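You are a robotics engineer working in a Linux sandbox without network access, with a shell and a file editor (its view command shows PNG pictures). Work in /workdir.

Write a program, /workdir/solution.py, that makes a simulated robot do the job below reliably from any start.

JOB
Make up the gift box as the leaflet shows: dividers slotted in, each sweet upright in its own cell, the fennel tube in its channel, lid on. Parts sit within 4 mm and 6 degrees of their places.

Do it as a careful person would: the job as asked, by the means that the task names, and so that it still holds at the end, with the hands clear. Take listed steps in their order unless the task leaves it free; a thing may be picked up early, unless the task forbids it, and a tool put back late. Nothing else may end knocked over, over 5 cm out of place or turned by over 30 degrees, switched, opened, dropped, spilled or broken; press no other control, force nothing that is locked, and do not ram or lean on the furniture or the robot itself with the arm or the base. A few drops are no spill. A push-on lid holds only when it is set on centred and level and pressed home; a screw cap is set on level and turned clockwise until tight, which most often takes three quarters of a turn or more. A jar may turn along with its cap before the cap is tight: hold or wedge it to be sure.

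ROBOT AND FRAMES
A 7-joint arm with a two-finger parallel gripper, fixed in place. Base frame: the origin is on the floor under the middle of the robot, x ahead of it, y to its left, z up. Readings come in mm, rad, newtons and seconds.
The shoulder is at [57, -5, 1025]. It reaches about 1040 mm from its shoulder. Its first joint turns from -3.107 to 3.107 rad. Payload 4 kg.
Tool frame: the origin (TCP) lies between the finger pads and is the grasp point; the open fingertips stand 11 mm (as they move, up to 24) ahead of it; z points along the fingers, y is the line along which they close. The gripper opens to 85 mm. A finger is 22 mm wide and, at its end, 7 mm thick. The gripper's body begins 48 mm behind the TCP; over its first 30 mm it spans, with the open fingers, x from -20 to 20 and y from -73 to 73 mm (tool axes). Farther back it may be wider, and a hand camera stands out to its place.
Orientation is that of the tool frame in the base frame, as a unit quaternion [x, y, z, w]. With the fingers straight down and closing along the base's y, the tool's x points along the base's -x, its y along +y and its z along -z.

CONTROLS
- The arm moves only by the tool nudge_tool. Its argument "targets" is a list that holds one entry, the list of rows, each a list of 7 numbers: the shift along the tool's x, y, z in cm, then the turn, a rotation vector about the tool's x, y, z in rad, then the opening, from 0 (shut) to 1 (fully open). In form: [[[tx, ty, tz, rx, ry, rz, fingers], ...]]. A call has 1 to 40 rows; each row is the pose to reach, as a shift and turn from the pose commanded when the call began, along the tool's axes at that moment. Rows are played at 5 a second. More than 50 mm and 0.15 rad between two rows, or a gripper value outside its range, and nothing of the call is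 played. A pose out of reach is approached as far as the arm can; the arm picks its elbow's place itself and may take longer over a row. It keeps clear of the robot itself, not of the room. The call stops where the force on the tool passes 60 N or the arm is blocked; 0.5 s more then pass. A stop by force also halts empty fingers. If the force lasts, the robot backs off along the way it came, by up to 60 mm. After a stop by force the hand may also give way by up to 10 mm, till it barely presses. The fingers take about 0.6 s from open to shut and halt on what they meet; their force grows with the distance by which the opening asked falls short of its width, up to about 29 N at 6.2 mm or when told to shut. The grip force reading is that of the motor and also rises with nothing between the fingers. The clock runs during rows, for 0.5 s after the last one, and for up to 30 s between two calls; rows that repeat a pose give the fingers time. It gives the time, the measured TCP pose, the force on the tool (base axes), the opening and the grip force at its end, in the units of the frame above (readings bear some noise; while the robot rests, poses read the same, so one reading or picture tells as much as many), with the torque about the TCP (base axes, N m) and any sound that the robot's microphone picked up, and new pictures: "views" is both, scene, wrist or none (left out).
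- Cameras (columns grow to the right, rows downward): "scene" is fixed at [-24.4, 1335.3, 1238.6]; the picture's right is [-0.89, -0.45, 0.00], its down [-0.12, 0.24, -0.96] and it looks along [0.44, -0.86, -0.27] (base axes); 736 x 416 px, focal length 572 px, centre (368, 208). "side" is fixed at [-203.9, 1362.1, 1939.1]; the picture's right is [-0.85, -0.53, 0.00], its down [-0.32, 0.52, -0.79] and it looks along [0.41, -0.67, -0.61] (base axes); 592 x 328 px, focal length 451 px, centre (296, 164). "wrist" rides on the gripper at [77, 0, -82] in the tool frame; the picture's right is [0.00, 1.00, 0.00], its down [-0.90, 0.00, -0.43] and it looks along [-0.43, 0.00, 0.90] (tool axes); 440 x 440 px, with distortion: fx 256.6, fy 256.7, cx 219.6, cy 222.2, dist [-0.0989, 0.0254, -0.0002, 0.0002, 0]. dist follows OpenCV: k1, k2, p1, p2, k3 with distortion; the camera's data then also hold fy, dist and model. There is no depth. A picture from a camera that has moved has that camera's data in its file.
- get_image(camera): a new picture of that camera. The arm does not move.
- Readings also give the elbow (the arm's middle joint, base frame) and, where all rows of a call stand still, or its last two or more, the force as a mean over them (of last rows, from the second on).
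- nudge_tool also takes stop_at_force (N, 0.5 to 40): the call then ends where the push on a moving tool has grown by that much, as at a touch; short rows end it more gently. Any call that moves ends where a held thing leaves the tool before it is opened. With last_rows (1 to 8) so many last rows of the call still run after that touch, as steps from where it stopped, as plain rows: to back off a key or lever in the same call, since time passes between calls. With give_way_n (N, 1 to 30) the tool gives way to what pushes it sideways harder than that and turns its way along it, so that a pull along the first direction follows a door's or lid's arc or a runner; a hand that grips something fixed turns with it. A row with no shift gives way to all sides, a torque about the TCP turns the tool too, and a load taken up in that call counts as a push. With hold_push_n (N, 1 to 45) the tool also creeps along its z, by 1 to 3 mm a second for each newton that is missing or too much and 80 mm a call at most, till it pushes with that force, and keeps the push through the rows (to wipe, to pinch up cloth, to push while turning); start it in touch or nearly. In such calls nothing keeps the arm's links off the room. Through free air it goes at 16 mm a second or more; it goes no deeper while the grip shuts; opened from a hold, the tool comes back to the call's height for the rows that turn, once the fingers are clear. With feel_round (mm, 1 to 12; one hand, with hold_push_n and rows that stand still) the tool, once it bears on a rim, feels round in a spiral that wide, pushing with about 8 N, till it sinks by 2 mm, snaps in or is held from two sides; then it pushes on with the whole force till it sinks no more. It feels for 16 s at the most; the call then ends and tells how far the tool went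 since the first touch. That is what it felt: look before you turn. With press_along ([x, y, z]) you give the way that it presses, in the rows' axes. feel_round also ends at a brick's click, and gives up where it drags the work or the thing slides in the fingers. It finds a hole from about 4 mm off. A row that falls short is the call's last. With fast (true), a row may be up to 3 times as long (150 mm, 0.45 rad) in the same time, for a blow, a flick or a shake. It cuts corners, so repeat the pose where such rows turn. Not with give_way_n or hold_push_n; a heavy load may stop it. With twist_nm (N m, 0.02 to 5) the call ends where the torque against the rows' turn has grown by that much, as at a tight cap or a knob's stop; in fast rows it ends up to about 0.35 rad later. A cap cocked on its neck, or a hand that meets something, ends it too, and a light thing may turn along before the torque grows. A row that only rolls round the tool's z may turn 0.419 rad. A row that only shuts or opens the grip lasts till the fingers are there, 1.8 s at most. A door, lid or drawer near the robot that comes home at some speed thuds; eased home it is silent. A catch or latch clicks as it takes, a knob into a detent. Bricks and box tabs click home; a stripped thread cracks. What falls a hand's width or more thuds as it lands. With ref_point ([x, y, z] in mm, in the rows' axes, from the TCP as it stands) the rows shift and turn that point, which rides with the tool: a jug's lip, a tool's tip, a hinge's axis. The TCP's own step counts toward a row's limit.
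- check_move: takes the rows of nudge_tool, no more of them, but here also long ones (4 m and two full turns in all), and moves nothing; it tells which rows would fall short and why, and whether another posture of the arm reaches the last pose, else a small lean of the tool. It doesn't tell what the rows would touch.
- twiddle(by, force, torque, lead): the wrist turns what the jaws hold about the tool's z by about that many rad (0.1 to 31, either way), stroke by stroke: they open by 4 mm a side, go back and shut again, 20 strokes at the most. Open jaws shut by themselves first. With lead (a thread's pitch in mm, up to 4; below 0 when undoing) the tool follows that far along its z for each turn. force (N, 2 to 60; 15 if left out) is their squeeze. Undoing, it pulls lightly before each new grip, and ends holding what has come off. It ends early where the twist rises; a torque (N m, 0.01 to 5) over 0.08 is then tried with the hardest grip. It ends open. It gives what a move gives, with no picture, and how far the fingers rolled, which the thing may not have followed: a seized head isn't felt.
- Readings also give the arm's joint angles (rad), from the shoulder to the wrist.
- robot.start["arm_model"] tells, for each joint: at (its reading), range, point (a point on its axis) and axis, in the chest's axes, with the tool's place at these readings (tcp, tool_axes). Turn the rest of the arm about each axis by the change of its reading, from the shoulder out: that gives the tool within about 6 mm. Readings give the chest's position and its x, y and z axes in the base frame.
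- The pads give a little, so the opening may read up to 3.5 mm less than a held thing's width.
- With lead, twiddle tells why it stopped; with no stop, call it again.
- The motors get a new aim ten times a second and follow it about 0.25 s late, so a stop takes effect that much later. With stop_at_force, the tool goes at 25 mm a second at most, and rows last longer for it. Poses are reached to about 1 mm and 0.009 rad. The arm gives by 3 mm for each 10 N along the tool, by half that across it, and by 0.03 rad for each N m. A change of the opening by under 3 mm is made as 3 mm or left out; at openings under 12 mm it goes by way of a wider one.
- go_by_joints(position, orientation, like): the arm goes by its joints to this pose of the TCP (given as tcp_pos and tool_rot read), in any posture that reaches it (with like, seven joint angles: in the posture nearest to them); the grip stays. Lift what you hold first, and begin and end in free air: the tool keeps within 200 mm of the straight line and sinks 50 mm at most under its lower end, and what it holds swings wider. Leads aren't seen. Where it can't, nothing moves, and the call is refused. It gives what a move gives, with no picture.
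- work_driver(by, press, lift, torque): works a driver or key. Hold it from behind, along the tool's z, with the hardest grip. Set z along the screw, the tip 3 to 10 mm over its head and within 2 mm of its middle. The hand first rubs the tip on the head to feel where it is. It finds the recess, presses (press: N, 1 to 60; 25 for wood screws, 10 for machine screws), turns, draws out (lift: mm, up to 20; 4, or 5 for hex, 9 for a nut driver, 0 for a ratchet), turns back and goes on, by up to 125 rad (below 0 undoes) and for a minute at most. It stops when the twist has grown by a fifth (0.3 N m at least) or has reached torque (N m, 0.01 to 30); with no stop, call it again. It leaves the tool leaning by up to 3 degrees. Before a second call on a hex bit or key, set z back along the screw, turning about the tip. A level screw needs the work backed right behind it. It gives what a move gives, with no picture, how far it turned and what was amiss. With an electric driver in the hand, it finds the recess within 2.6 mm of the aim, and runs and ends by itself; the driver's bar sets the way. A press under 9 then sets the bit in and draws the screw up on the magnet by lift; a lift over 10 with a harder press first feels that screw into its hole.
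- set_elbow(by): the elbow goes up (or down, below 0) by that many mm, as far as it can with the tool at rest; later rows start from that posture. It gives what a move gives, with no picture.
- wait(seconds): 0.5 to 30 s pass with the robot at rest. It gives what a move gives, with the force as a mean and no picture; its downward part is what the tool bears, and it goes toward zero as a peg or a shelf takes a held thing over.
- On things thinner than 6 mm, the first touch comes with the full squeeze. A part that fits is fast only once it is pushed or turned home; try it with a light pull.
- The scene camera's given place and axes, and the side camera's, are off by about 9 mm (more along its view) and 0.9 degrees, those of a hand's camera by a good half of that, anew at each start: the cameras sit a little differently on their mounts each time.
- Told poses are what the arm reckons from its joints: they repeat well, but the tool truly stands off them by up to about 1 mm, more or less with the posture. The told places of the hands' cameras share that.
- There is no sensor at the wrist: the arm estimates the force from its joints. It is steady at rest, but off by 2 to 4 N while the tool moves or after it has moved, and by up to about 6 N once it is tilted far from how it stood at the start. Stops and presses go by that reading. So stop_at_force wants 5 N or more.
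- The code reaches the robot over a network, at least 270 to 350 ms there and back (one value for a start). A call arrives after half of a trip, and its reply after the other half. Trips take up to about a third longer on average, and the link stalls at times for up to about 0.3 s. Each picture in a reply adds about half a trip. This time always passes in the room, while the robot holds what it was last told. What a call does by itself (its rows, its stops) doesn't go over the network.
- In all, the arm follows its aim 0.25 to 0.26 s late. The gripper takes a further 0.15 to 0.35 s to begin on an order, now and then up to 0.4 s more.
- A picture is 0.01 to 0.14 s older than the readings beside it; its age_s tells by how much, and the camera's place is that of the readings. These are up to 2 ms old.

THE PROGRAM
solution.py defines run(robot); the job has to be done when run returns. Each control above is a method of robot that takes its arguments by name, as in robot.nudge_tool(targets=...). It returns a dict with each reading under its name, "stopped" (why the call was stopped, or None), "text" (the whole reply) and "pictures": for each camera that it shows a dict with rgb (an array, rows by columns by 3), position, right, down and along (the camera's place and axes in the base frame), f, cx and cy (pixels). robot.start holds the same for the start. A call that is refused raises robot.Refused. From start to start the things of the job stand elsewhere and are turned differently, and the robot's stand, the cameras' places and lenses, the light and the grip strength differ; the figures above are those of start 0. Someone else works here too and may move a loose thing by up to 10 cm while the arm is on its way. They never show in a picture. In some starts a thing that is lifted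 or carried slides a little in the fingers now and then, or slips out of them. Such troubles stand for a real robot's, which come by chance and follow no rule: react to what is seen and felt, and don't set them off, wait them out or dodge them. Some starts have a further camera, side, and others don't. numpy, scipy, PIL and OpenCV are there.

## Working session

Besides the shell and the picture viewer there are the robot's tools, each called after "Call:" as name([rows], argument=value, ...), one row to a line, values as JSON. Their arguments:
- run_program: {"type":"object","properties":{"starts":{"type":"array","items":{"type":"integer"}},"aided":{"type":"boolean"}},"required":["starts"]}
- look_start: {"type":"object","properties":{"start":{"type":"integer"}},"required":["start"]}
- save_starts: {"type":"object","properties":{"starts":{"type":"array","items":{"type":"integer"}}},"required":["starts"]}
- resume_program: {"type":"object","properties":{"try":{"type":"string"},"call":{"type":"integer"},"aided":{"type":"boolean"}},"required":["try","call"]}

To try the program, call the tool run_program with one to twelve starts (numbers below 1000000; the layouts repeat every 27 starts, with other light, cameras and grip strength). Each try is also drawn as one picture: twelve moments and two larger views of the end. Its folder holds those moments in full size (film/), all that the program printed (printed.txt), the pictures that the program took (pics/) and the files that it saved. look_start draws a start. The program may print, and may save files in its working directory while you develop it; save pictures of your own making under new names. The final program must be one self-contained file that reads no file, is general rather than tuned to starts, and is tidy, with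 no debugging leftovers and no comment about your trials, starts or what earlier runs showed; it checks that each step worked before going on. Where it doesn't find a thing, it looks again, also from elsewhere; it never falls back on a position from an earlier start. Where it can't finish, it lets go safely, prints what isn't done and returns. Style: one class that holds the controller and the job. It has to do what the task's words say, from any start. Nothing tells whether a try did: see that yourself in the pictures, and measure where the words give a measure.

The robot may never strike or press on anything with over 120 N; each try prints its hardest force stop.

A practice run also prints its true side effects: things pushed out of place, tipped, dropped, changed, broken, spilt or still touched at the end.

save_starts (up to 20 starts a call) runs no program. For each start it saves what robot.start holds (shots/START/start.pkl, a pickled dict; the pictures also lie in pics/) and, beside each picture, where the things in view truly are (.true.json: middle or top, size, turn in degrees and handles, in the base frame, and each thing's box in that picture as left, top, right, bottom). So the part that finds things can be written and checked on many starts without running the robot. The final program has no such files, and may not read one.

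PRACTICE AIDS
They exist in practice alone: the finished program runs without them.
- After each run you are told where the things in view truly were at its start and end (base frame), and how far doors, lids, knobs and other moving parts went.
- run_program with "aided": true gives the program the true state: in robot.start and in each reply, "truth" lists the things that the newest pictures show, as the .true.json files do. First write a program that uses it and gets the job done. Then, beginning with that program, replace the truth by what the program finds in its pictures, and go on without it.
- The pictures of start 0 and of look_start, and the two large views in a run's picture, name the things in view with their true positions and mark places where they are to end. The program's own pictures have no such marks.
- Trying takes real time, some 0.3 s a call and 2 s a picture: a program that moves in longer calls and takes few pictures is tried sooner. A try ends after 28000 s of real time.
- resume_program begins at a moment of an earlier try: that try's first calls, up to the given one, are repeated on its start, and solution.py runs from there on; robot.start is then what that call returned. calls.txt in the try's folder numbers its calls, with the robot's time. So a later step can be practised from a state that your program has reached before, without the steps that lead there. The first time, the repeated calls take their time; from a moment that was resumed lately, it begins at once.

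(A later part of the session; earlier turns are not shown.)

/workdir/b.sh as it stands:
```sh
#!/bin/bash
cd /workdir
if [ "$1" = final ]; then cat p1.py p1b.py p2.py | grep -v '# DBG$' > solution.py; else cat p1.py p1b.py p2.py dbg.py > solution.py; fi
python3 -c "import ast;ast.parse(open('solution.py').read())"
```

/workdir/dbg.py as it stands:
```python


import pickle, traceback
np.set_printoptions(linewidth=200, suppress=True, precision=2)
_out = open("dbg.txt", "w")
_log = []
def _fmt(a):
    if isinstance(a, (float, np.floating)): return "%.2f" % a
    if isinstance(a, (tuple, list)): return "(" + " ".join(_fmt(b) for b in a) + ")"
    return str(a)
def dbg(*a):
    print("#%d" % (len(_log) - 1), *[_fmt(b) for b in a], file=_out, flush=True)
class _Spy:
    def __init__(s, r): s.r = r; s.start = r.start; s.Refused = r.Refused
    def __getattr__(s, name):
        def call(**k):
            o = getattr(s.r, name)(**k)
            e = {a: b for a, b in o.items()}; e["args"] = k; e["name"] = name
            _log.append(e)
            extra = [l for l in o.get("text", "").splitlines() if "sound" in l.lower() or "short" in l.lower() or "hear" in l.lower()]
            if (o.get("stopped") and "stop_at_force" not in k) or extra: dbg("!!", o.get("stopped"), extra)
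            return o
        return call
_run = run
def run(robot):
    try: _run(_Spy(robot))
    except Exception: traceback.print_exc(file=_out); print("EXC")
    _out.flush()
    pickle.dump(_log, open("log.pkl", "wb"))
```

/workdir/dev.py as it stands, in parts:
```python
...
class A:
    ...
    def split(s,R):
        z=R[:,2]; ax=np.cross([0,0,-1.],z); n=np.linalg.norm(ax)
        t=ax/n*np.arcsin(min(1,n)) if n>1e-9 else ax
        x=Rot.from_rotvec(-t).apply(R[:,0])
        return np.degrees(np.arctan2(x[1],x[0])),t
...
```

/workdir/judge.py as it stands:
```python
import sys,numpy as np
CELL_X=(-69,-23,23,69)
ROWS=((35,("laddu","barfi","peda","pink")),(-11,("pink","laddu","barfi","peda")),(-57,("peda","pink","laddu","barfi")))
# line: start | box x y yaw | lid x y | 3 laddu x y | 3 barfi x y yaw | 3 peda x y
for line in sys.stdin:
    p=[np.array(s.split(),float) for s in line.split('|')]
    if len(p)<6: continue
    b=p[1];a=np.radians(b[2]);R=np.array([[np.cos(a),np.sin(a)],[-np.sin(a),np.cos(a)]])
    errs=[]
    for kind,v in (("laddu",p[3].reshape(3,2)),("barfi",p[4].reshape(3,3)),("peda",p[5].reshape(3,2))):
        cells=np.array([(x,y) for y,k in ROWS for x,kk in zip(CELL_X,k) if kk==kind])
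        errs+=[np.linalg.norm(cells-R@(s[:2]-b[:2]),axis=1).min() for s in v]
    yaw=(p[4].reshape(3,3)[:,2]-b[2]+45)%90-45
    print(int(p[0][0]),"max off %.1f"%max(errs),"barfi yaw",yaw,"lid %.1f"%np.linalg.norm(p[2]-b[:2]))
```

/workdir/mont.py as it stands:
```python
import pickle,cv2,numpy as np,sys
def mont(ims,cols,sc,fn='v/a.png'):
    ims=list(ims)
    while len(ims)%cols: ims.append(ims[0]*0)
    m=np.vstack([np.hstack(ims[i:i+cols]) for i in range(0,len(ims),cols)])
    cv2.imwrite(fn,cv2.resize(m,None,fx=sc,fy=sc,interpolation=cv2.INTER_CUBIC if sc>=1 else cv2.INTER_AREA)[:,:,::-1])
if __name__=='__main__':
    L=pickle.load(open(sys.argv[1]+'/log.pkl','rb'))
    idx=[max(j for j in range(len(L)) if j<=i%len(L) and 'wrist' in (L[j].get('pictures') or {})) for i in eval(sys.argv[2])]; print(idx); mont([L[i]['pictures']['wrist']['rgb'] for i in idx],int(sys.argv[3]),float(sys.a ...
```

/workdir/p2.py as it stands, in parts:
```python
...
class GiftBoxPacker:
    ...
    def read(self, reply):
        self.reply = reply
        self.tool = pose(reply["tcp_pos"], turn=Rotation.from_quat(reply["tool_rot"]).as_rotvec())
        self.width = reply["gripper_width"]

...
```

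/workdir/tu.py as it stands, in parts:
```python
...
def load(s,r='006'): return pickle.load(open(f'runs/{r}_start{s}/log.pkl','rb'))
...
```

Call:
resume_program(try="060_start3019", call=469)

```text
start 3019: the program ran to its end; ended at 1266 s after 30 calls; force stops 0; side effects: none; picture: runs/062_start3019/film.png
truly, at the start (base frame, mm): open gift box middle [721.0, 197.0, 777.0], turned 157.0 degrees; long divider middle [663.0, 464.0, 778.0], turned 0.0 degrees; long divider middle [663.0, 439.0, 778.0], turned 0.0 degrees; short divider middle [662.0, 414.0, 778.0], turned 0.0 degrees; short divider middle [662.0, 389.0, 778.0], turned 0.0 degrees; short divider middle [662.0, 364.0, 778.0], turned 0.0 degrees; gift box lid middle [696.0, 613.0, 786.0], turned -79.0 degrees; orange laddu middle [598.0, -3.0, 778.0], turned -88.0 degrees; orange laddu middle [600.0, -67.0, 778.0], turned -88.0 degrees; orange laddu middle [602.0, -130.0, 778.0], turned -88.0 degrees; pistachio barfi middle [650.0, -1.0, 778.0], turned -88.0 degrees; pistachio barfi middle [652.0, -65.0, 778.0], turned -88.0 degrees; pistachio barfi middle [654.0, -129.0, 778.0], turned -88.0 degrees; brown peda middle [702.0, 1.0, 778.0], turned -88.0 degrees; brown peda middle [704.0, -63.0, 778.0], turned -88.0 degrees; brown peda middle [706.0, -127.0, 778.0], turned -88.0 degrees
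truly, at the end (base frame, mm): open gift box middle [721.0, 197.0, 777.0], turned 157.0 degrees; long divider middle [716.0, 185.0, 774.0], turned -23.0 degrees; long divider middle [734.0, 228.0, 774.0], turned -23.0 degrees; short divider middle [768.0, 188.0, 774.0], turned 67.0 degrees; short divider middle [725.0, 206.0, 774.0], turned 67.0 degrees; short divider middle [683.0, 224.0, 774.0], turned 67.0 degrees; gift box lid middle [696.0, 614.0, 786.0], turned -79.0 degrees; orange laddu middle [770.0, 139.0, 778.0], turned -113.0 degrees; orange laddu middle [600.0, -67.0, 778.0], turned -88.0 degrees; orange laddu middle [748.0, 199.0, 778.0], turned -100.0 degrees; pistachio barfi middle [650.0, -1.0, 778.0], turned -88.0 degrees; pistachio barfi middle [703.0, 217.0, 778.0], turned -112.0 degrees; pistachio barfi middle [728.0, 156.0, 778.0], turned -112.0 degrees; brown peda middle [661.0, 233.0, 778.0], turned -109.0 degrees; brown peda middle [686.0, 173.0, 778.0], turned -103.0 degrees; brown peda middle [806.0, 222.0, 778.0], turned -105.0 degrees
```

```bash
cd /workdir && tail -8 runs/062_start3019/dbg.txt; grep -n "peda\|" /dev/null; python3 - <<'E'
import glob,json,numpy as np
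# which calls took pictures round the far peda in the original try
L=open('runs/060_start3019/calls.txt').read().splitlines()
print(L[236:266])
E
ls runs/060_start3019/pics | grep png | tr '\n' ' ' | cut -c1200-2000
```

```text
#12 box [720.69 196.45 760.  ] 157.08 0.59 115
#13   box ([720.83 196.48 760.07] 157.08 115)
#13   sweet? peda (-69 -57) ([-5.17 -5.23] 0.00 0.92)
#13 touch [813.43 224.93 817.23] 106.62 [  4.58 -15.33   0.  ] True True
#15   lower -0.43 (-0.80 -1.60 -0.60) 
#27   slide (-0.60 -0.70 -0.60 0.00 0.10 0.20 0.40 0.30 0.60 1.30 2.70)
#29   box ([720.46 196.55 760.31] 157.05 116)
#29   sweet? peda (-69 -57) ([0.37 0.16] 0.00 0.92)
['237 590.0 s nudge_tool', '238 591.7 s nudge_tool', '239 596.9 s nudge_tool', '240 599.8 s nudge_tool', '241 602.0 s nudge_tool', '242 604.2 s nudge_tool', '243 607.0 s nudge_tool', '244 609.1 s nudge_tool', '245 610.9 s nudge_tool', '246 614.1 s nudge_tool', '247 615.6 s nudge_tool', '248 617.8 s nudge_tool', '249 619.9 s nudge_tool', '250 621.5 s nudge_tool', '251 625.9 s nudge_tool', '252 628.6 s nudge_tool', '253 631.1 s nudge_tool', '254 633.7 s nudge_tool', '255 636.6 s nudge_tool', '256 638.6 s nudge_tool', '257 640.4 s nudge_tool', '258 644.6 s nudge_tool', '259 647.3 s nudge_tool', '260 650.1 s nudge_tool', '261 651.6 s nudge_tool', '262 652.8 s nudge_tool', '263 654.8 s nudge_tool', '264 656.5 s nudge_tool', '265 658.8 s nudge_tool', '266 664.1 s nudge_tool']
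png 295_wrist.png 296_wrist.png 300_wrist.png 301_wrist.png 302_wrist.png 308_wrist.png 323_wrist.png 336_wrist.png 352_wrist.png 366_wrist.png 382_wrist.png 397_wrist.png 410_wrist.png 424_wrist.png 438_wrist.png 451_wrist.png 466_wrist.png 479_wrist.png 493_wrist.png 506_wrist.png 521_wrist.png 
```

```bash
cd /workdir && cat > lastbox.py <<'E'
import sys,glob,cv2,json,numpy as np
from mont import mont
ims=[]
for d in sorted(glob.glob(sys.argv[1])):
    fs=sorted(glob.glob(d+'/pics/*_wrist.png'),key=lambda f:int(f.split('/')[-1].split('_')[0]))
    best=None
    for f in fs[::-1][:25]:
        im=cv2.imread(f); h=cv2.cvtColor(im[20:330,80:380],cv2.COLOR_BGR2HSV)
        g=((h[...,0]>33)&(h[...,0]<60)&(h[...,1]>90)&(h[...,2]>70)).astype(np.uint8)
        n,_,st,_=cv2.connectedComponentsWithStats(cv2.morphologyEx(g,cv2.MORPH_CLOSE,np.ones((5,5))))
        if sum((st[1:,4]>500)&(st[1:,4]<1500)&(st[1:,2]<50)&(st[1:,3]<50))>=3: best=f;break
    print(d,best and best.split('/')[-1],len(fs))
    if best:
        im=cv2.imread(best)[10:330,70:390,::-1].copy(); cv2.putText(im,d[-4:],(4,16),0,0.55,(255,255,0),2); ims.append(im)
mont(ims,int(sys.argv[2]),float(sys.argv[3]))
E
python3 lastbox.py "runs/060_start*" 5 1.0
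```

```text
runs/060_start3011 380_wrist.png 138
runs/060_start3012 368_wrist.png 114
runs/060_start3013 429_wrist.png 147
runs/060_start3014 395_wrist.png 119
runs/060_start3015 394_wrist.png 119
runs/060_start3016 434_wrist.png 131
runs/060_start3017 392_wrist.png 119
runs/060_start3018 401_wrist.png 118
runs/060_start3019 None 105
runs/060_start3020 336_wrist.png 120
```

View /workdir/v/a.png

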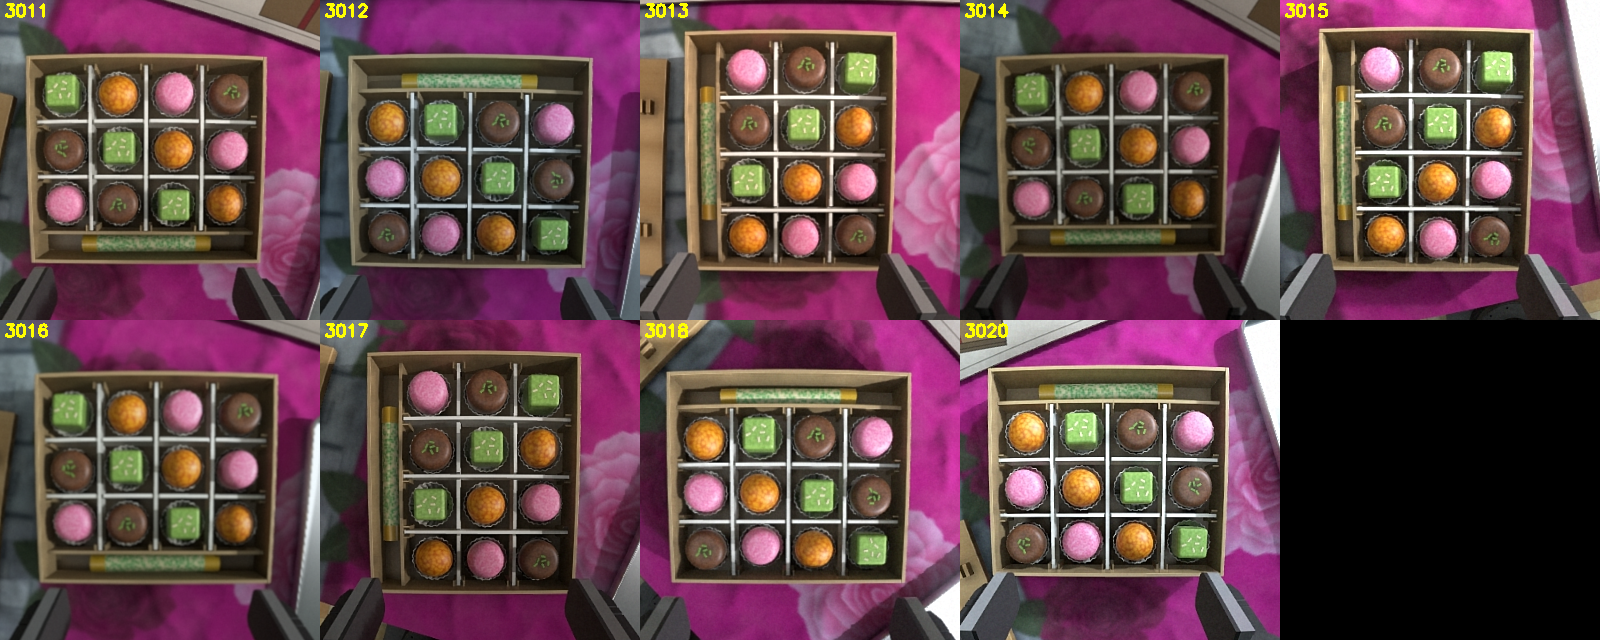

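```bash
cd /workdir && ./b.sh final && awk 'length>120{print FILENAME": "FNR": "length}' solution.py; grep -c "dbg" solution.py; cp solution.py final_v3.py; cp p2.py p2_v6.py
```

```text
0
```

Call:
run_program(starts=[3021,3022,3023,3024,3025,3026,3027,3028,3029,3030])

```text
start 3021: the program ran to its end; ended at 832 s after 316 calls; force stops 0; side effects: none; picture: runs/063_start3021/film.png
truly, at the start (base frame, mm): open gift box middle [697.0, 94.0, 777.0], turned 141.0 degrees; long divider middle [682.0, 355.0, 778.0], turned 0.0 degrees; long divider middle [682.0, 330.0, 778.0], turned 0.0 degrees; short divider middle [682.0, 305.0, 778.0], turned 0.0 degrees; short divider middle [682.0, 280.0, 778.0], turned 0.0 degrees; short divider middle [683.0, 255.0, 778.0], turned 0.0 degrees; gift box lid middle [682.0, 478.0, 786.0], turned -90.0 degrees; orange laddu middle [602.0, -106.0, 778.0], turned -90.0 degrees; orange laddu middle [602.0, -170.0, 778.0], turned -90.0 degrees; orange laddu middle [602.0, -234.0, 778.0], turned -90.0 degrees; pistachio barfi middle [654.0, -106.0, 778.0], turned -90.0 degrees; pistachio barfi middle [654.0, -170.0, 778.0], turned -90.0 degrees; pistachio barfi middle [654.0, -234.0, 778.0], turned -90.0 degrees; brown peda middle [706.0, -106.0, 778.0], turned -90.0 degrees; brown peda middle [706.0, -170.0, 778.0], turned -90.0 degrees; brown peda middle [706.0, -234.0, 778.0], turned -90.0 degrees
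truly, at the end (base frame, mm): open gift box middle [698.0, 95.0, 777.0], turned 141.0 degrees; long divider middle [690.0, 85.0, 774.0], turned -39.0 degrees; long divider middle [719.0, 121.0, 774.0], turned -39.0 degrees; short divider middle [740.0, 75.0, 774.0], turned 51.0 degrees; short divider middle [705.0, 103.0, 774.0], turned 51.0 degrees; short divider middle [669.0, 132.0, 774.0], turned 51.0 degrees; gift box lid middle [698.0, 95.0, 797.0], turned -39.0 degrees; orange laddu middle [716.0, 154.0, 778.0], turned -25.0 degrees; orange laddu middle [730.0, 24.0, 778.0], turned -112.0 degrees; orange laddu middle [722.0, 89.0, 778.0], turned -14.0 degrees; pistachio barfi middle [693.0, 54.0, 778.0], turned -128.0 degrees; pistachio barfi middle [686.0, 117.0, 778.0], turned -38.0 degrees; pistachio barfi middle [679.0, 182.0, 778.0], turned -39.0 degrees; brown peda middle [786.0, 96.0, 778.0], turned -25.0 degrees; brown peda middle [657.0, 83.0, 778.0], turned -23.0 degrees; brown peda middle [651.0, 147.0, 778.0], turned -102.0 degrees
The gift box is made up.

start 3022: the program ran to its end; ended at 865 s after 339 calls; force stops 0; side effects: none; picture: runs/063_start3022/film.png
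truly, at the start (base frame, mm): open gift box middle [600.0, 192.0, 777.0], turned -160.0 degrees; long divider middle [570.0, 470.0, 778.0], turned 0.0 degrees; long divider middle [570.0, 445.0, 778.0], turned 0.0 degrees; short divider middle [570.0, 420.0, 778.0], turned 0.0 degrees; short divider middle [570.0, 395.0, 778.0], turned 0.0 degrees; short divider middle [570.0, 370.0, 778.0], turned 0.0 degrees; gift box lid middle [584.0, 625.0, 786.0], turned 77.0 degrees; orange laddu middle [491.0, -5.0, 778.0], turned -87.0 degrees; orange laddu middle [494.0, -69.0, 778.0], turned -87.0 degrees; orange laddu middle [498.0, -133.0, 778.0], turned -87.0 degrees; pistachio barfi middle [543.0, -3.0, 778.0], turned -87.0 degrees; pistachio barfi middle [546.0, -67.0, 778.0], turned -87.0 degrees; pistachio barfi middle [550.0, -130.0, 778.0], turned -87.0 degrees; brown peda middle [595.0, 0.0, 778.0], turned -87.0 degrees; brown peda middle [598.0, -64.0, 778.0], turned -87.0 degrees; brown peda middle [601.0, -128.0, 778.0], turned -87.0 degrees
truly, at the end (base frame, mm): open gift box middle [600.0, 192.0, 777.0], turned -160.0 degrees; long divider middle [605.0, 181.0, 774.0], turned 19.0 degrees; long divider middle [589.0, 224.0, 774.0], turned 20.0 degrees; short divider middle [641.0, 218.0, 774.0], turned 110.0 degrees; short divider middle [596.0, 202.0, 774.0], turned 110.0 degrees; short divider middle [554.0, 187.0, 774.0], turned 109.0 degrees; gift box lid middle [600.0, 192.0, 797.0], turned 19.0 degrees; orange laddu middle [562.0, 238.0, 778.0], turned 29.0 degrees; orange laddu middle [617.0, 211.0, 778.0], turned -62.0 degrees; orange laddu middle [677.0, 183.0, 778.0], turned -46.0 degrees; pistachio barfi middle [516.0, 223.0, 778.0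], turned -70.0 degrees; pistachio barfi middle [575.0, 194.0, 778.0], turned -71.0 degrees; pistachio barfi middle [634.0, 166.0, 778.0], turned -69.0 degrees; brown peda middle [647.0, 268.0, 778.0], turned -69.0 degrees; brown peda middle [531.0, 180.0, 778.0], turned -58.0 degrees; brown peda middle [590.0, 152.0, 778.0], turned -56.0 degrees
The gift box is made up.

start 3023: the program ran to its end; ended at 846 s after 331 calls; force stops 0; side effects: none; picture: runs/063_start3023/film.png
truly, at the start (base frame, mm): open gift box middle [646.0, 106.0, 777.0], turned -14.0 degrees; long divider middle [631.0, 401.0, 778.0], turned 2.0 degrees; long divider middle [632.0, 376.0, 778.0], turned 2.0 degrees; short divider middle [632.0, 351.0, 778.0], turned 2.0 degrees; short divider middle [633.0, 326.0, 778.0], turned 2.0 degrees; short divider middle [634.0, 301.0, 778.0], turned 2.0 degrees; gift box lid middle [633.0, 549.0, 786.0], turned -175.0 degrees; orange laddu middle [542.0, -71.0, 778.0], turned -86.0 degrees; orange laddu middle [546.0, -134.0, 778.0], turned -86.0 degrees; orange laddu middle [550.0, -198.0, 778.0], turned -86.0 degrees; pistachio barfi middle [594.0, -67.0, 778.0], turned -86.0 degrees; pistachio barfi middle [598.0, -131.0, 778.0], turned -86.0 degrees; pistachio barfi middle [602.0, -195.0, 778.0], turned -86.0 degrees; brown peda middle [646.0, -64.0, 778.0], turned -86.0 degrees; brown peda middle [650.0, -128.0, 778.0], turned -86.0 degrees; brown peda middle [654.0, -192.0, 778.0], turned -86.0 degrees
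truly, at the end (base frame, mm): open gift box middle [646.0, 107.0, 777.0], turned -14.0 degrees; long divider middle [649.0, 118.0, 774.0], turned -14.0 degrees; long divider middle [638.0, 73.0, 774.0], turned -13.0 degrees; short divider middle [599.0, 106.0, 774.0], turned 76.0 degrees; short divider middle [644.0, 96.0, 774.0], turned 76.0 degrees; short divider middle [689.0, 85.0, 774.0], turned 77.0 degrees; gift box lid middle [647.0, 107.0, 797.0], turned 166.0 degrees; orange laddu middle [621.0, 102.0, 778.0], turned -90.0 degrees; orange laddu middle [587.0, 157.0, 778.0], turned -92.0 degrees; orange laddu middle [654.0, 47.0, 778.0], turned 17.0 degrees; pistachio barfi middle [633.0, 145.0, 778.0], turned -103.0 degrees; pistachio barfi middle [666.0, 90.0, 778.0], turned -103.0 degrees; pistachio barfi middle [700.0, 35.0, 778.0], turned -104.0 degrees; brown peda middle [566.0, 65.0, 778.0], turned -95.0 degrees; brown peda middle [709.0, 80.0, 778.0], turned -87.0 degrees; brown peda middle [677.0, 135.0, 778.0], turned -73.0 degrees
The gift box is made up.

start 3024: the program ran to its end; ended at 904 s after 347 calls; force stops 0; side effects: none; picture: runs/063_start3024/film.png
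truly, at the start (base frame, mm): open gift box middle [680.0, 167.0, 777.0], turned -128.0 degrees; long divider middle [605.0, 422.0, 778.0], turned 0.0 degrees; long divider middle [605.0, 397.0, 778.0], turned 0.0 degrees; short divider middle [605.0, 372.0, 778.0], turned 0.0 degrees; short divider middle [605.0, 347.0, 778.0], turned 0.0 degrees; short divider middle [605.0, 322.0, 778.0], turned 0.0 degrees; gift box lid middle [649.0, 563.0, 786.0], turned 175.0 degrees; orange laddu middle [541.0, -57.0, 778.0], turned -80.0 degrees; orange laddu middle [552.0, -120.0, 778.0], turned -80.0 degrees; orange laddu middle [565.0, -203.0, 778.0], turned 177.0 degrees; pistachio barfi middle [592.0, -47.0, 778.0], turned -80.0 degrees; pistachio barfi middle [603.0, -110.0, 778.0], turned -80.0 degrees; pistachio barfi middle [615.0, -173.0, 778.0], turned -80.0 degrees; brown peda middle [643.0, -38.0, 778.0], turned -80.0 degrees; brown peda middle [654.0, -101.0, 778.0], turned -80.0 degrees; brown peda middle [666.0, -164.0, 778.0], turned -80.0 degrees
truly, at the end (base frame, mm): open gift box middle [680.0, 167.0, 777.0], turned -128.0 degrees; long divider middle [690.0, 160.0, 774.0], turned 52.0 degrees; long divider middle [653.0, 188.0, 774.0], turned 52.0 degrees; short divider middle [700.0, 210.0, 774.0], turned -38.0 degrees; short divider middle [671.0, 174.0, 774.0], turned -38.0 degrees; short divider middle [643.0, 137.0, 774.0], turned -38.0 degrees; gift box lid middle [681.0, 167.0, 797.0], turned -128.0 degrees; orange laddu middle [749.0, 200.0, 778.0], turned -21.0 degrees; orange laddu middle [685.0, 192.0, 778.0], turned -26.0 degrees; orange laddu middle [620.0, 184.0, 778.0], turned 154.0 degrees; pistachio barfi middle [593.0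, 147.0, 778.0], turned -37.0 degrees; pistachio barfi middle [722.0, 164.0, 778.0], turned -37.0 degrees; pistachio barfi middle [658.0, 155.0, 778.0], turned -37.0 degrees; brown peda middle [693.0, 128.0, 778.0], turned -26.0 degrees; brown peda middle [628.0, 119.0, 778.0], turned -18.0 degrees; brown peda middle [676.0, 255.0, 778.0], turned -5.0 degrees
The gift box is made up.

start 3025: the program ran to its end; ended at 911 s after 360 calls; force stops 0; side effects: none; picture: runs/063_start3025/film.png
truly, at the start (base frame, mm): open gift box middle [656.0, 86.0, 777.0], turned 83.0 degrees; long divider middle [641.0, 357.0, 778.0], turned -11.0 degrees; long divider middle [636.0, 332.0, 778.0], turned -11.0 degrees; short divider middle [631.0, 308.0, 778.0], turned -11.0 degrees; short divider middle [626.0, 283.0, 778.0], turned -11.0 degrees; short divider middle [621.0, 259.0, 778.0], turned -11.0 degrees; gift box lid middle [640.0, 524.0, 785.0], turned -9.0 degrees; orange laddu middle [543.0, -126.0, 778.0], turned -80.0 degrees; orange laddu middle [553.0, -189.0, 778.0], turned -80.0 degrees; orange laddu middle [564.0, -252.0, 778.0], turned -80.0 degrees; pistachio barfi middle [594.0, -117.0, 778.0], turned -80.0 degrees; pistachio barfi middle [604.0, -180.0, 778.0], turned -80.0 degrees; pistachio barfi middle [615.0, -243.0, 778.0], turned -80.0 degrees; brown peda middle [645.0, -108.0, 778.0], turned -80.0 degrees; brown peda middle [656.0, -172.0, 778.0], turned -80.0 degrees; brown peda middle [666.0, -235.0, 778.0], turned -80.0 degrees
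truly, at the end (base frame, mm): open gift box middle [656.0, 86.0, 777.0], turned 82.0 degrees; long divider middle [644.0, 88.0, 774.0], turned 82.0 degrees; long divider middle [690.0, 82.0, 774.0], turned 82.0 degrees; short divider middle [661.0, 40.0, 774.0], turned -8.0 degrees; short divider middle [667.0, 85.0, 774.0], turned -8.0 degrees; short divider middle [673.0, 131.0, 774.0], turned -7.0 degrees; gift box lid middle [657.0, 86.0, 797.0], turned -97.0 degrees; orange laddu middle [613.0, 22.0, 778.0], turned 26.0 degrees; orange laddu middle [715.0, 102.0, 778.0], turned -59.0 degrees; orange laddu middle [663.0, 63.0, 778.0], turned -58.0 degrees; pistachio barfi middle [619.0, 68.0, 778.0], turned -98.0 degrees; pistachio barfi middle [670.0, 108.0, 778.0], turned -97.0 degrees; pistachio barfi middle [721.0, 149.0, 778.0], turned -101.0 degrees; brown peda middle [705.0, 12.0, 778.0], turned -73.0 degrees; brown peda middle [675.0, 153.0, 778.0], turned 29.0 degrees; brown peda middle [624.0, 114.0, 778.0], turned -73.0 degrees
The gift box is made up.

start 3026: the program ran to its end; ended at 812 s after 301 calls; force stops 0; side effects: none; picture: runs/063_start3026/film.png
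truly, at the start (base frame, mm): open gift box middle [560.0, 182.0, 777.0], turned 56.0 degrees; long divider middle [520.0, 470.0, 778.0], turned 0.0 degrees; long divider middle [520.0, 445.0, 778.0], turned 0.0 degrees; short divider middle [520.0, 420.0, 778.0], turned 0.0 degrees; short divider middle [520.0, 395.0, 778.0], turned 0.0 degrees; short divider middle [520.0, 370.0, 778.0], turned 0.0 degrees; gift box lid middle [543.0, 603.0, 786.0], turned 175.0 degrees; orange laddu middle [460.0, -16.0, 778.0], turned -93.0 degrees; orange laddu middle [456.0, -80.0, 778.0], turned -93.0 degrees; orange laddu middle [441.0, -157.0, 778.0], turned 80.0 degrees; pistachio barfi middle [512.0, -19.0, 778.0], turned -93.0 degrees; pistachio barfi middle [508.0, -83.0, 778.0], turned -93.0 degrees; pistachio barfi middle [505.0, -147.0, 778.0], turned -93.0 degrees; brown peda middle [564.0, -22.0, 778.0], turned -93.0 degrees; brown peda middle [560.0, -86.0, 778.0], turned -93.0 degrees; brown peda middle [556.0, -149.0, 778.0], turned -93.0 degrees
truly, at the end (base frame, mm): open gift box middle [561.0, 181.0, 777.0], turned 56.0 degrees; long divider middle [551.0, 188.0, 774.0], turned 56.0 degrees; long divider middle [588.0, 163.0, 774.0], turned 56.0 degrees; short divider middle [543.0, 137.0, 774.0], turned -34.0 degrees; short divider middle [570.0, 176.0, 774.0], turned -34.0 degrees; short divider middle [596.0, 214.0, 774.0], turned -34.0 degrees; gift box lid middle [561.0, 181.0, 797.0], turned 56.0 degrees; orange laddu middle [556.0, 157.0, 778.0], turned -35.0 degrees; orange laddu middle [621.0, 167.0, 778.0], turned -118.0 degrees; orange laddu middle [493.0, 144.0, 778.0], turned 156.0 degrees; pistachio barfi middle [647.0, 206.0, 778.0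], turned -34.0 degrees; pistachio barfi middle [584.0, 194.0, 778.0], turned -34.0 degrees; pistachio barfi middle [519.0, 183.0, 778.0], turned -33.0 degrees; brown peda middle [568.0, 93.0, 778.0], turned -42.0 degrees; brown peda middle [544.0, 220.0, 778.0], turned -23.0 degrees; brown peda middle [609.0, 232.0, 778.0], turned -22.0 degrees
The gift box is made up.

start 3027: the program ran to its end; ended at 1001 s after 382 calls; force stops 0; side effects: none; picture: runs/063_start3027/film.png
truly, at the start (base frame, mm): open gift box middle [707.0, 164.0, 777.0], turned 84.0 degrees; long divider middle [663.0, 422.0, 778.0], turned 0.0 degrees; long divider middle [663.0, 397.0, 778.0], turned 0.0 degrees; short divider middle [663.0, 372.0, 778.0], turned 0.0 degrees; short divider middle [663.0, 347.0, 778.0], turned 0.0 degrees; short divider middle [663.0, 322.0, 778.0], turned 0.0 degrees; gift box lid middle [709.0, 563.0, 786.0], turned -76.0 degrees; orange laddu middle [600.0, -55.0, 778.0], turned -94.0 degrees; orange laddu middle [596.0, -119.0, 778.0], turned -94.0 degrees; orange laddu middle [592.0, -183.0, 778.0], turned -94.0 degrees; pistachio barfi middle [652.0, -59.0, 778.0], turned -94.0 degrees; pistachio barfi middle [648.0, -122.0, 778.0], turned -94.0 degrees; pistachio barfi middle [643.0, -186.0, 778.0], turned -94.0 degrees; brown peda middle [704.0, -62.0, 778.0], turned -94.0 degrees; brown peda middle [700.0, -126.0, 778.0], turned -94.0 degrees; brown peda middle [695.0, -190.0, 778.0], turned -94.0 degrees
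truly, at the end (base frame, mm): open gift box middle [708.0, 164.0, 777.0], turned 84.0 degrees; long divider middle [696.0, 165.0, 774.0], turned 84.0 degrees; long divider middle [742.0, 160.0, 774.0], turned 84.0 degrees; short divider middle [714.0, 117.0, 774.0], turned -6.0 degrees; short divider middle [719.0, 162.0, 774.0], turned -6.0 degrees; short divider middle [723.0, 208.0, 774.0], turned -6.0 degrees; gift box lid middle [708.0, 164.0, 797.0], turned -96.0 degrees; orange laddu middle [767.0, 181.0, 778.0], turned -86.0 degrees; orange laddu middle [665.0, 99.0, 778.0], turned 2.0 degrees; orange laddu middle [716.0, 140.0, 778.0], turned -81.0 degrees; pistachio barfi middle [772.0, 226.0, 778.0], turned -96.0 degrees; pistachio barfi middle [721.0, 185.0, 778.0], turned -96.0 degrees; pistachio barfi middle [670.0, 144.0, 778.0], turned -96.0 degrees; brown peda middle [756.0, 89.0, 778.0], turned -105.0 degrees; brown peda middle [726.0, 231.0, 778.0], turned 8.0 degrees; brown peda middle [677.0, 190.0, 778.0], turned -84.0 degrees
The gift box is made up.

start 3028: the program ran to its end; ended at 855 s after 329 calls; force stops 0; side effects: none; picture: runs/063_start3028/film.png
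truly, at the start (base frame, mm): open gift box middle [627.0, 202.0, 777.0], turned -6.0 degrees; long divider middle [568.0, 466.0, 778.0], turned 3.0 degrees; long divider middle [569.0, 441.0, 778.0], turned 3.0 degrees; short divider middle [570.0, 416.0, 778.0], turned 3.0 degrees; short divider middle [571.0, 391.0, 778.0], turned 3.0 degrees; short divider middle [573.0, 366.0, 778.0], turned 3.0 degrees; gift box lid middle [599.0, 598.0, 786.0], turned 16.0 degrees; orange laddu middle [507.0, 5.0, 778.0], turned -91.0 degrees; orange laddu middle [506.0, -59.0, 778.0], turned -91.0 degrees; orange laddu middle [493.0, -139.0, 778.0], turned -5.0 degrees; pistachio barfi middle [559.0, 3.0, 778.0], turned -91.0 degrees; pistachio barfi middle [558.0, -61.0, 778.0], turned -91.0 degrees; pistachio barfi middle [556.0, -125.0, 778.0], turned -91.0 degrees; brown peda middle [611.0, 2.0, 778.0], turned -91.0 degrees; brown peda middle [610.0, -62.0, 778.0], turned -91.0 degrees; brown peda middle [608.0, -126.0, 778.0], turned -91.0 degrees
truly, at the end (base frame, mm): open gift box middle [628.0, 202.0, 777.0], turned -6.0 degrees; long divider middle [630.0, 214.0, 774.0], turned -7.0 degrees; long divider middle [624.0, 168.0, 774.0], turned -7.0 degrees; short divider middle [581.0, 197.0, 774.0], turned 84.0 degrees; short divider middle [627.0, 192.0, 774.0], turned 84.0 degrees; short divider middle [673.0, 186.0, 774.0], turned 84.0 degrees; gift box lid middle [629.0, 202.0, 797.0], turned -7.0 degrees; orange laddu middle [644.0, 144.0, 778.0], turned -15.0 degrees; orange laddu middle [562.0, 245.0, 778.0], turned -84.0 degrees; orange laddu middle [604.0, 196.0, 778.0], turned 16.0 degrees; pistachio barfi middle [649.0, 189.0, 778.0], turned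 -96.0 degrees; pistachio barfi middle [609.0, 240.0, 778.0], turned -96.0 degrees; pistachio barfi middle [690.0, 139.0, 778.0], turned -96.0 degrees; brown peda middle [553.0, 152.0, 778.0], turned -95.0 degrees; brown peda middle [695.0, 185.0, 778.0], turned -101.0 degrees; brown peda middle [656.0, 235.0, 778.0], turned -83.0 degrees
The gift box is made up.

start 3029: the program ran to its end; ended at 917 s after 353 calls; force stops 0; side effects: none; picture: runs/063_start3029/film.png
truly, at the start (base frame, mm): open gift box middle [585.0, 91.0, 777.0], turned -66.0 degrees; long divider middle [575.0, 362.0, 778.0], turned 1.0 degrees; long divider middle [575.0, 337.0, 778.0], turned 1.0 degrees; short divider middle [575.0, 312.0, 778.0], turned 1.0 degrees; short divider middle [576.0, 287.0, 778.0], turned 1.0 degrees; short divider middle [576.0, 262.0, 778.0], turned 1.0 degrees; gift box lid middle [532.0, 541.0, 785.0], turned 93.0 degrees; orange laddu middle [492.0, -105.0, 778.0], turned 166.0 degrees; orange laddu middle [501.0, -185.0, 778.0], turned -93.0 degrees; orange laddu middle [498.0, -249.0, 778.0], turned -93.0 degrees; pistachio barfi middle [556.0, -124.0, 778.0], turned -93.0 degrees; pistachio barfi middle [553.0, -188.0, 778.0], turned -93.0 degrees; pistachio barfi middle [550.0, -252.0, 778.0], turned -93.0 degrees; brown peda middle [608.0, -127.0, 778.0], turned -93.0 degrees; brown peda middle [605.0, -191.0, 778.0], turned -93.0 degrees; brown peda middle [605.0, -240.0, 778.0], turned 179.0 degrees
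truly, at the end (base frame, mm): open gift box middle [585.0, 91.0, 777.0], turned -66.0 degrees; long divider middle [596.0, 95.0, 774.0], turned -66.0 degrees; long divider middle [554.0, 77.0, 774.0], turned -66.0 degrees; short divider middle [557.0, 128.0, 774.0], turned 24.0 degrees; short divider middle [575.0, 86.0, 774.0], turned 24.0 degrees; short divider middle [593.0, 44.0, 774.0], turned 24.0 degrees; gift box lid middle [585.0, 91.0, 797.0], turned 114.0 degrees; orange laddu middle [565.0, 107.0, 778.0], turned -156.0 degrees; orange laddu middle [588.0, 167.0, 778.0], turned -135.0 degrees; orange laddu middle [542.0, 48.0, 778.0], turned -36.0 degrees; pistachio barfi middle [584.0, 65.0, 778.0], turned -66.0 degrees; pistachio barfi middle [608.0, 125.0, 778.0], turned -66.0 degrees; pistachio barfi middle [561.0, 4.0, 778.0], turned -66.0 degrees; brown peda middle [504.0, 129.0, 778.0], turned -61.0 degrees; brown peda middle [603.0, 23.0, 778.0], turned -143.0 degrees; brown peda middle [626.0, 84.0, 778.0], turned -91.0 degrees
The gift box is made up.

start 3030: the program ran to its end; ended at 1064 s after 423 calls; force stops 0; side effects: none; picture: runs/063_start3030/film.png
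truly, at the start (base frame, mm): open gift box middle [602.0, 78.0, 777.0], turned 5.0 degrees; long divider middle [614.0, 358.0, 778.0], turned 2.0 degrees; long divider middle [615.0, 333.0, 778.0], turned 2.0 degrees; short divider middle [616.0, 308.0, 778.0], turned 2.0 degrees; short divider middle [617.0, 283.0, 778.0], turned 2.0 degrees; short divider middle [618.0, 258.0, 778.0], turned 2.0 degrees; gift box lid middle [608.0, 481.0, 786.0], turned -88.0 degrees; orange laddu middle [502.0, -92.0, 778.0], turned -96.0 degrees; orange laddu middle [495.0, -156.0, 778.0], turned -96.0 degrees; orange laddu middle [488.0, -219.0, 778.0], turned -96.0 degrees; pistachio barfi middle [553.0, -98.0, 778.0], turned -96.0 degrees; pistachio barfi middle [547.0, -161.0, 778.0], turned -96.0 degrees; pistachio barfi middle [540.0, -225.0, 778.0], turned -96.0 degrees; brown peda middle [605.0, -103.0, 778.0], turned -96.0 degrees; brown peda middle [598.0, -167.0, 778.0], turned -96.0 degrees; brown peda middle [591.0, -230.0, 778.0], turned -96.0 degrees
truly, at the end (base frame, mm): open gift box middle [602.0, 78.0, 777.0], turned 5.0 degrees; long divider middle [601.0, 90.0, 774.0], turned 5.0 degrees; long divider middle [606.0, 44.0, 774.0], turned 5.0 degrees; short divider middle [558.0, 63.0, 774.0], turned 95.0 degrees; short divider middle [604.0, 67.0, 774.0], turned 95.0 degrees; short divider middle [650.0, 71.0, 774.0], turned 95.0 degrees; gift box lid middle [603.0, 78.0, 797.0], turned -175.0 degrees; orange laddu middle [531.0, 108.0, 778.0], turned -78.0 degrees; orange laddu middle [581.0, 68.0, 778.0], turned -69.0 degrees; orange laddu middle [631.0, 22.0, 778.0], turned -162.0 degrees; pistachio barfi middle [577.0, 114.0, 778.0], turned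 -87.0 degrees; pistachio barfi middle [625.0, 69.0, 778.0], turned -83.0 degrees; pistachio barfi middle [675.0, 28.0, 778.0], turned -86.0 degrees; brown peda middle [539.0, 14.0, 778.0], turned -72.0 degrees; brown peda middle [670.0, 73.0, 778.0], turned -73.0 degrees; brown peda middle [622.0, 114.0, 778.0], turned -73.0 degrees
The gift box is made up.
```

```bash
cd /workdir && python3 judge.py <<'E'
3021|698 95 141|698 95|716 154 730 24 722 89|693 54 -128 686 117 -38 679 182 -39|786 96 657 83 651 147
3022|600 192 -160|600 192|562 238 617 211 677 183|516 223 -70 575 194 -71 634 166 -69|647 268 531 180 590 152
3023|646 107 -14|647 107|621 102 587 157 654 47|633 145 -103 666 90 -103 700 35 -104|566 65 709 80 677 135
3024|680 167 -128|681 167|749 200 685 192 620 184|593 147 -37 722 164 -37 658 155 -37|693 128 628 119 676 255
3025|656 86 82|657 86|613 22 715 102 663 63|619 68 -98 670 108 -97 721 149 -101|705 12 675 153 624 114
3026|561 181 56|561 181|556 157 621 167 493 144|647 206 -34 584 194 -34 519 183 -33|568 93 544 220 609 232
3027|708 164 84|708 164|767 181 665 99 716 140|772 226 -96 721 185 -96 670 144 -96|756 89 726 231 677 190
3028|628 202 -6|629 202|644 144 562 245 604 196|649 189 -96 609 240 -96 690 139 -96|553 152 695 185 656 235
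3029|585 91 -66|585 91|565 107 588 167 542 48|584 65 -66 608 125 -66 561 4 -66|504 129 603 23 626 84
3030|602 78 5|603 78|531 108 581 68 631 22|577 114 -87 625 69 -83 675 28 -86|539 14 670 73 622 114
E
python3 lastbox.py "runs/063_start*" 5 1.0; cat runs/063_start3030/pics/050_wrist.json 2>/dev/null | head -c 600; ls runs/063_start3030/pics | head -30 | tr '\n' ' '; cut -d' ' -f4- runs/063_start*/calls.txt | sort | uniq -c
```

```text
3021 max off 1.5 barfi yaw [1. 1. 0.] lid 0.0
3022 max off 3.1 barfi yaw [ 0. -1.  1.] lid 0.0
3023 max off 3.5 barfi yaw [1. 1. 0.] lid 1.0
3024 max off 2.1 barfi yaw [1. 1. 1.] lid 1.0
3025 max off 3.1 barfi yaw [ 0.  1. -3.] lid 1.0
3026 max off 2.0 barfi yaw [0. 0. 1.] lid 0.0
3027 max off 1.5 barfi yaw [0. 0. 0.] lid 0.0
3028 max off 2.5 barfi yaw [0. 0. 0.] lid 1.0
3029 max off 2.0 barfi yaw [0. 0. 0.] lid 0.0
3030 max off 3.3 barfi yaw [-2.  2. -1.] lid 1.0
runs/063_start3021 347_wrist.png 113
runs/063_start3022 372_wrist.png 116
runs/063_start3023 363_wrist.png 127
runs/063_start3024 379_wrist.png 116
runs/063_start3025 393_wrist.png 121
runs/063_start3026 330_wrist.png 111
runs/063_start3027 417_wrist.png 123
runs/063_start3028 360_wrist.png 130
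runs/063_start3029 385_wrist.png 116
runs/063_start3030 459_wrist.png 125
000_scene.json 000_scene.png 000_side.json 000_side.png 000_wrist.json 000_wrist.png 001_wrist.json 001_wrist.png 003_wrist.json 003_wrist.png 004_wrist.json 004_wrist.png 006_wrist.json 006_wrist.png 008_wrist.json 008_wrist.png 010_wrist.json 010_wrist.png 011_wrist.json 011_wrist.png 013_wrist.json 013_wrist.png 014_wrist.json 014_wrist.png 016_wrist.json 016_wrist.png 017_wrist.json 017_wrist.png 019_wrist.json 019_wrist.png       3 go_by_joints
   3478 nudge_tool
```

View /workdir/v/a.png

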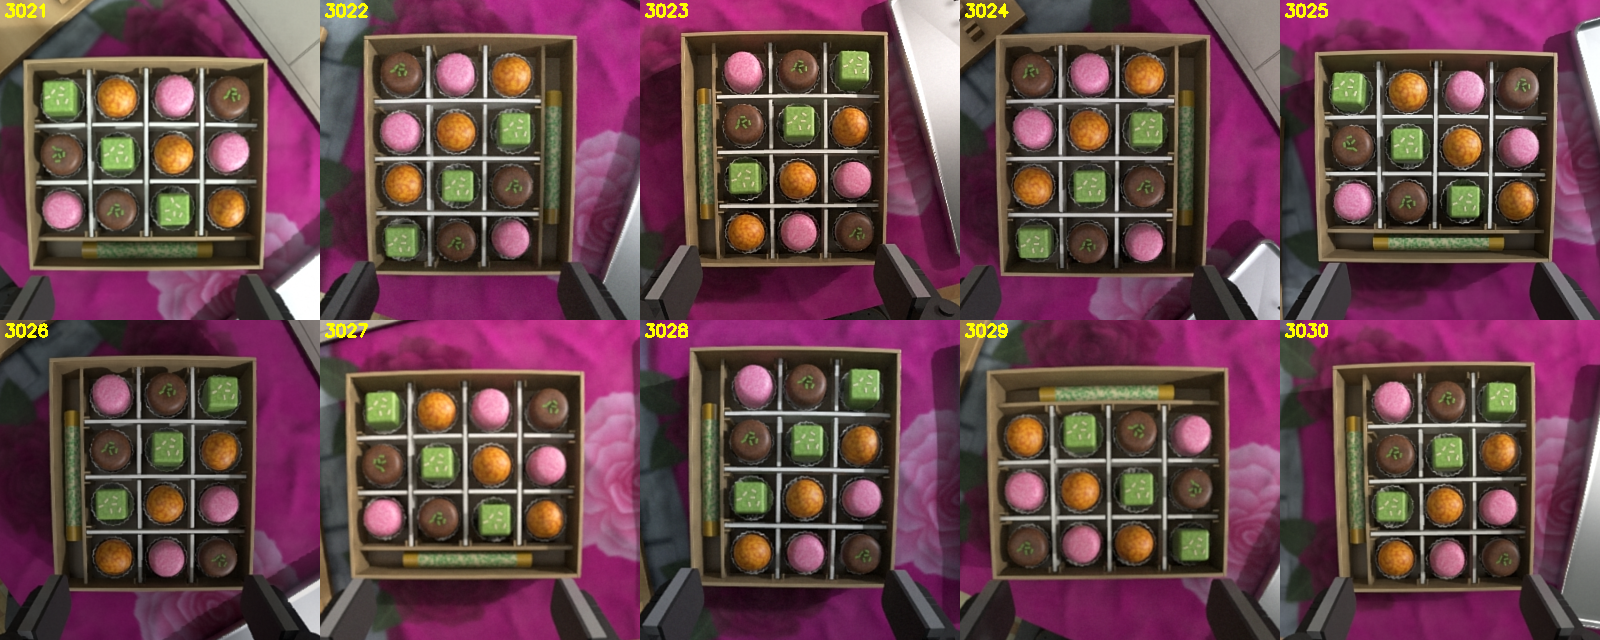

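```bash
cd /workdir && cat runs/063_start3030/pics/019_wrist.json | tr -d ' \n' | head -c 500; echo; cat > heights.py <<'E'
import sys,glob,json,numpy as np
for d in sorted(glob.glob(sys.argv[1])):
    fs=sorted(glob.glob(d+'/pics/*_wrist.json'),key=lambda f:int(f.split('/')[-1].split('_')[0]))
    z=[round(json.load(open(f))['position'][2]-760) for f in fs]
    print(d[-4:],' '.join(map(str,z[14:])))
E
python3 heights.py "runs/063_start302[368]"
```

```text
{"position":[558.5,70.3,1045.3],"right":[0.1359,-0.9907,0.002],"down":[-0.9863,-0.1352,0.0943],"along":[-0.0931,-0.0149,-0.9955],"f":256.6,"cx":219.6,"cy":222.2,"fy":256.7,"dist":[-0.0989,0.0254,-0.0002,0.0002,0],"model":"radial","age_s":0.047}
3023 289 188 176 176 234 187 176 176 234 187 175 176 235 187 175 175 235 187 176 176 234 290 188 155 170 234 290 188 156 171 235 290 188 156 170 235 290 188 156 171 235 170 234 290 188 156 170 234 290 189 156 171 235 235 290 189 156 170 235 235 290 188 156 171 235 171 235 290 189 156 171 235 171 234 290 188 156 171 235 171 234 290 188 155 171 234 171 235 234 290 188 156 171 235 171 234 289 186 138 152 234 153 234 211 234 234 289 275 183 189 189 164 234
3026 290 188 176 234 188 176 235 188 176 234 187 176 235 188 177 234 289 188 155 170 234 171 234 289 189 156 171 235 289 188 156 171 234 235 290 189 156 172 235 289 188 156 170 234 289 188 156 170 235 290 189 156 170 235 290 188 156 171 234 289 188 156 171 234 234 234 290 189 156 171 235 290 189 155 170 234 289 188 155 172 235 170 234 289 186 138 153 234 211 235 289 275 182 187 187 162 234
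3028 290 188 176 176 234 187 176 176 234 187 176 176 235 187 177 176 235 187 176 176 234 290 189 156 171 235 290 188 156 171 235 289 188 155 171 235 171 234 289 188 156 171 235 235 290 188 156 170 235 234 290 188 155 171 234 289 188 156 172 235 171 234 290 188 155 235 290 188 156 171 234 289 188 155 172 234 171 235 235 290 188 156 171 234 171 234 289 188 156 171 235 170 235 290 188 155 171 235 171 235 290 185 138 152 234 153 235 211 234 289 276 184 191 192 166 234
```

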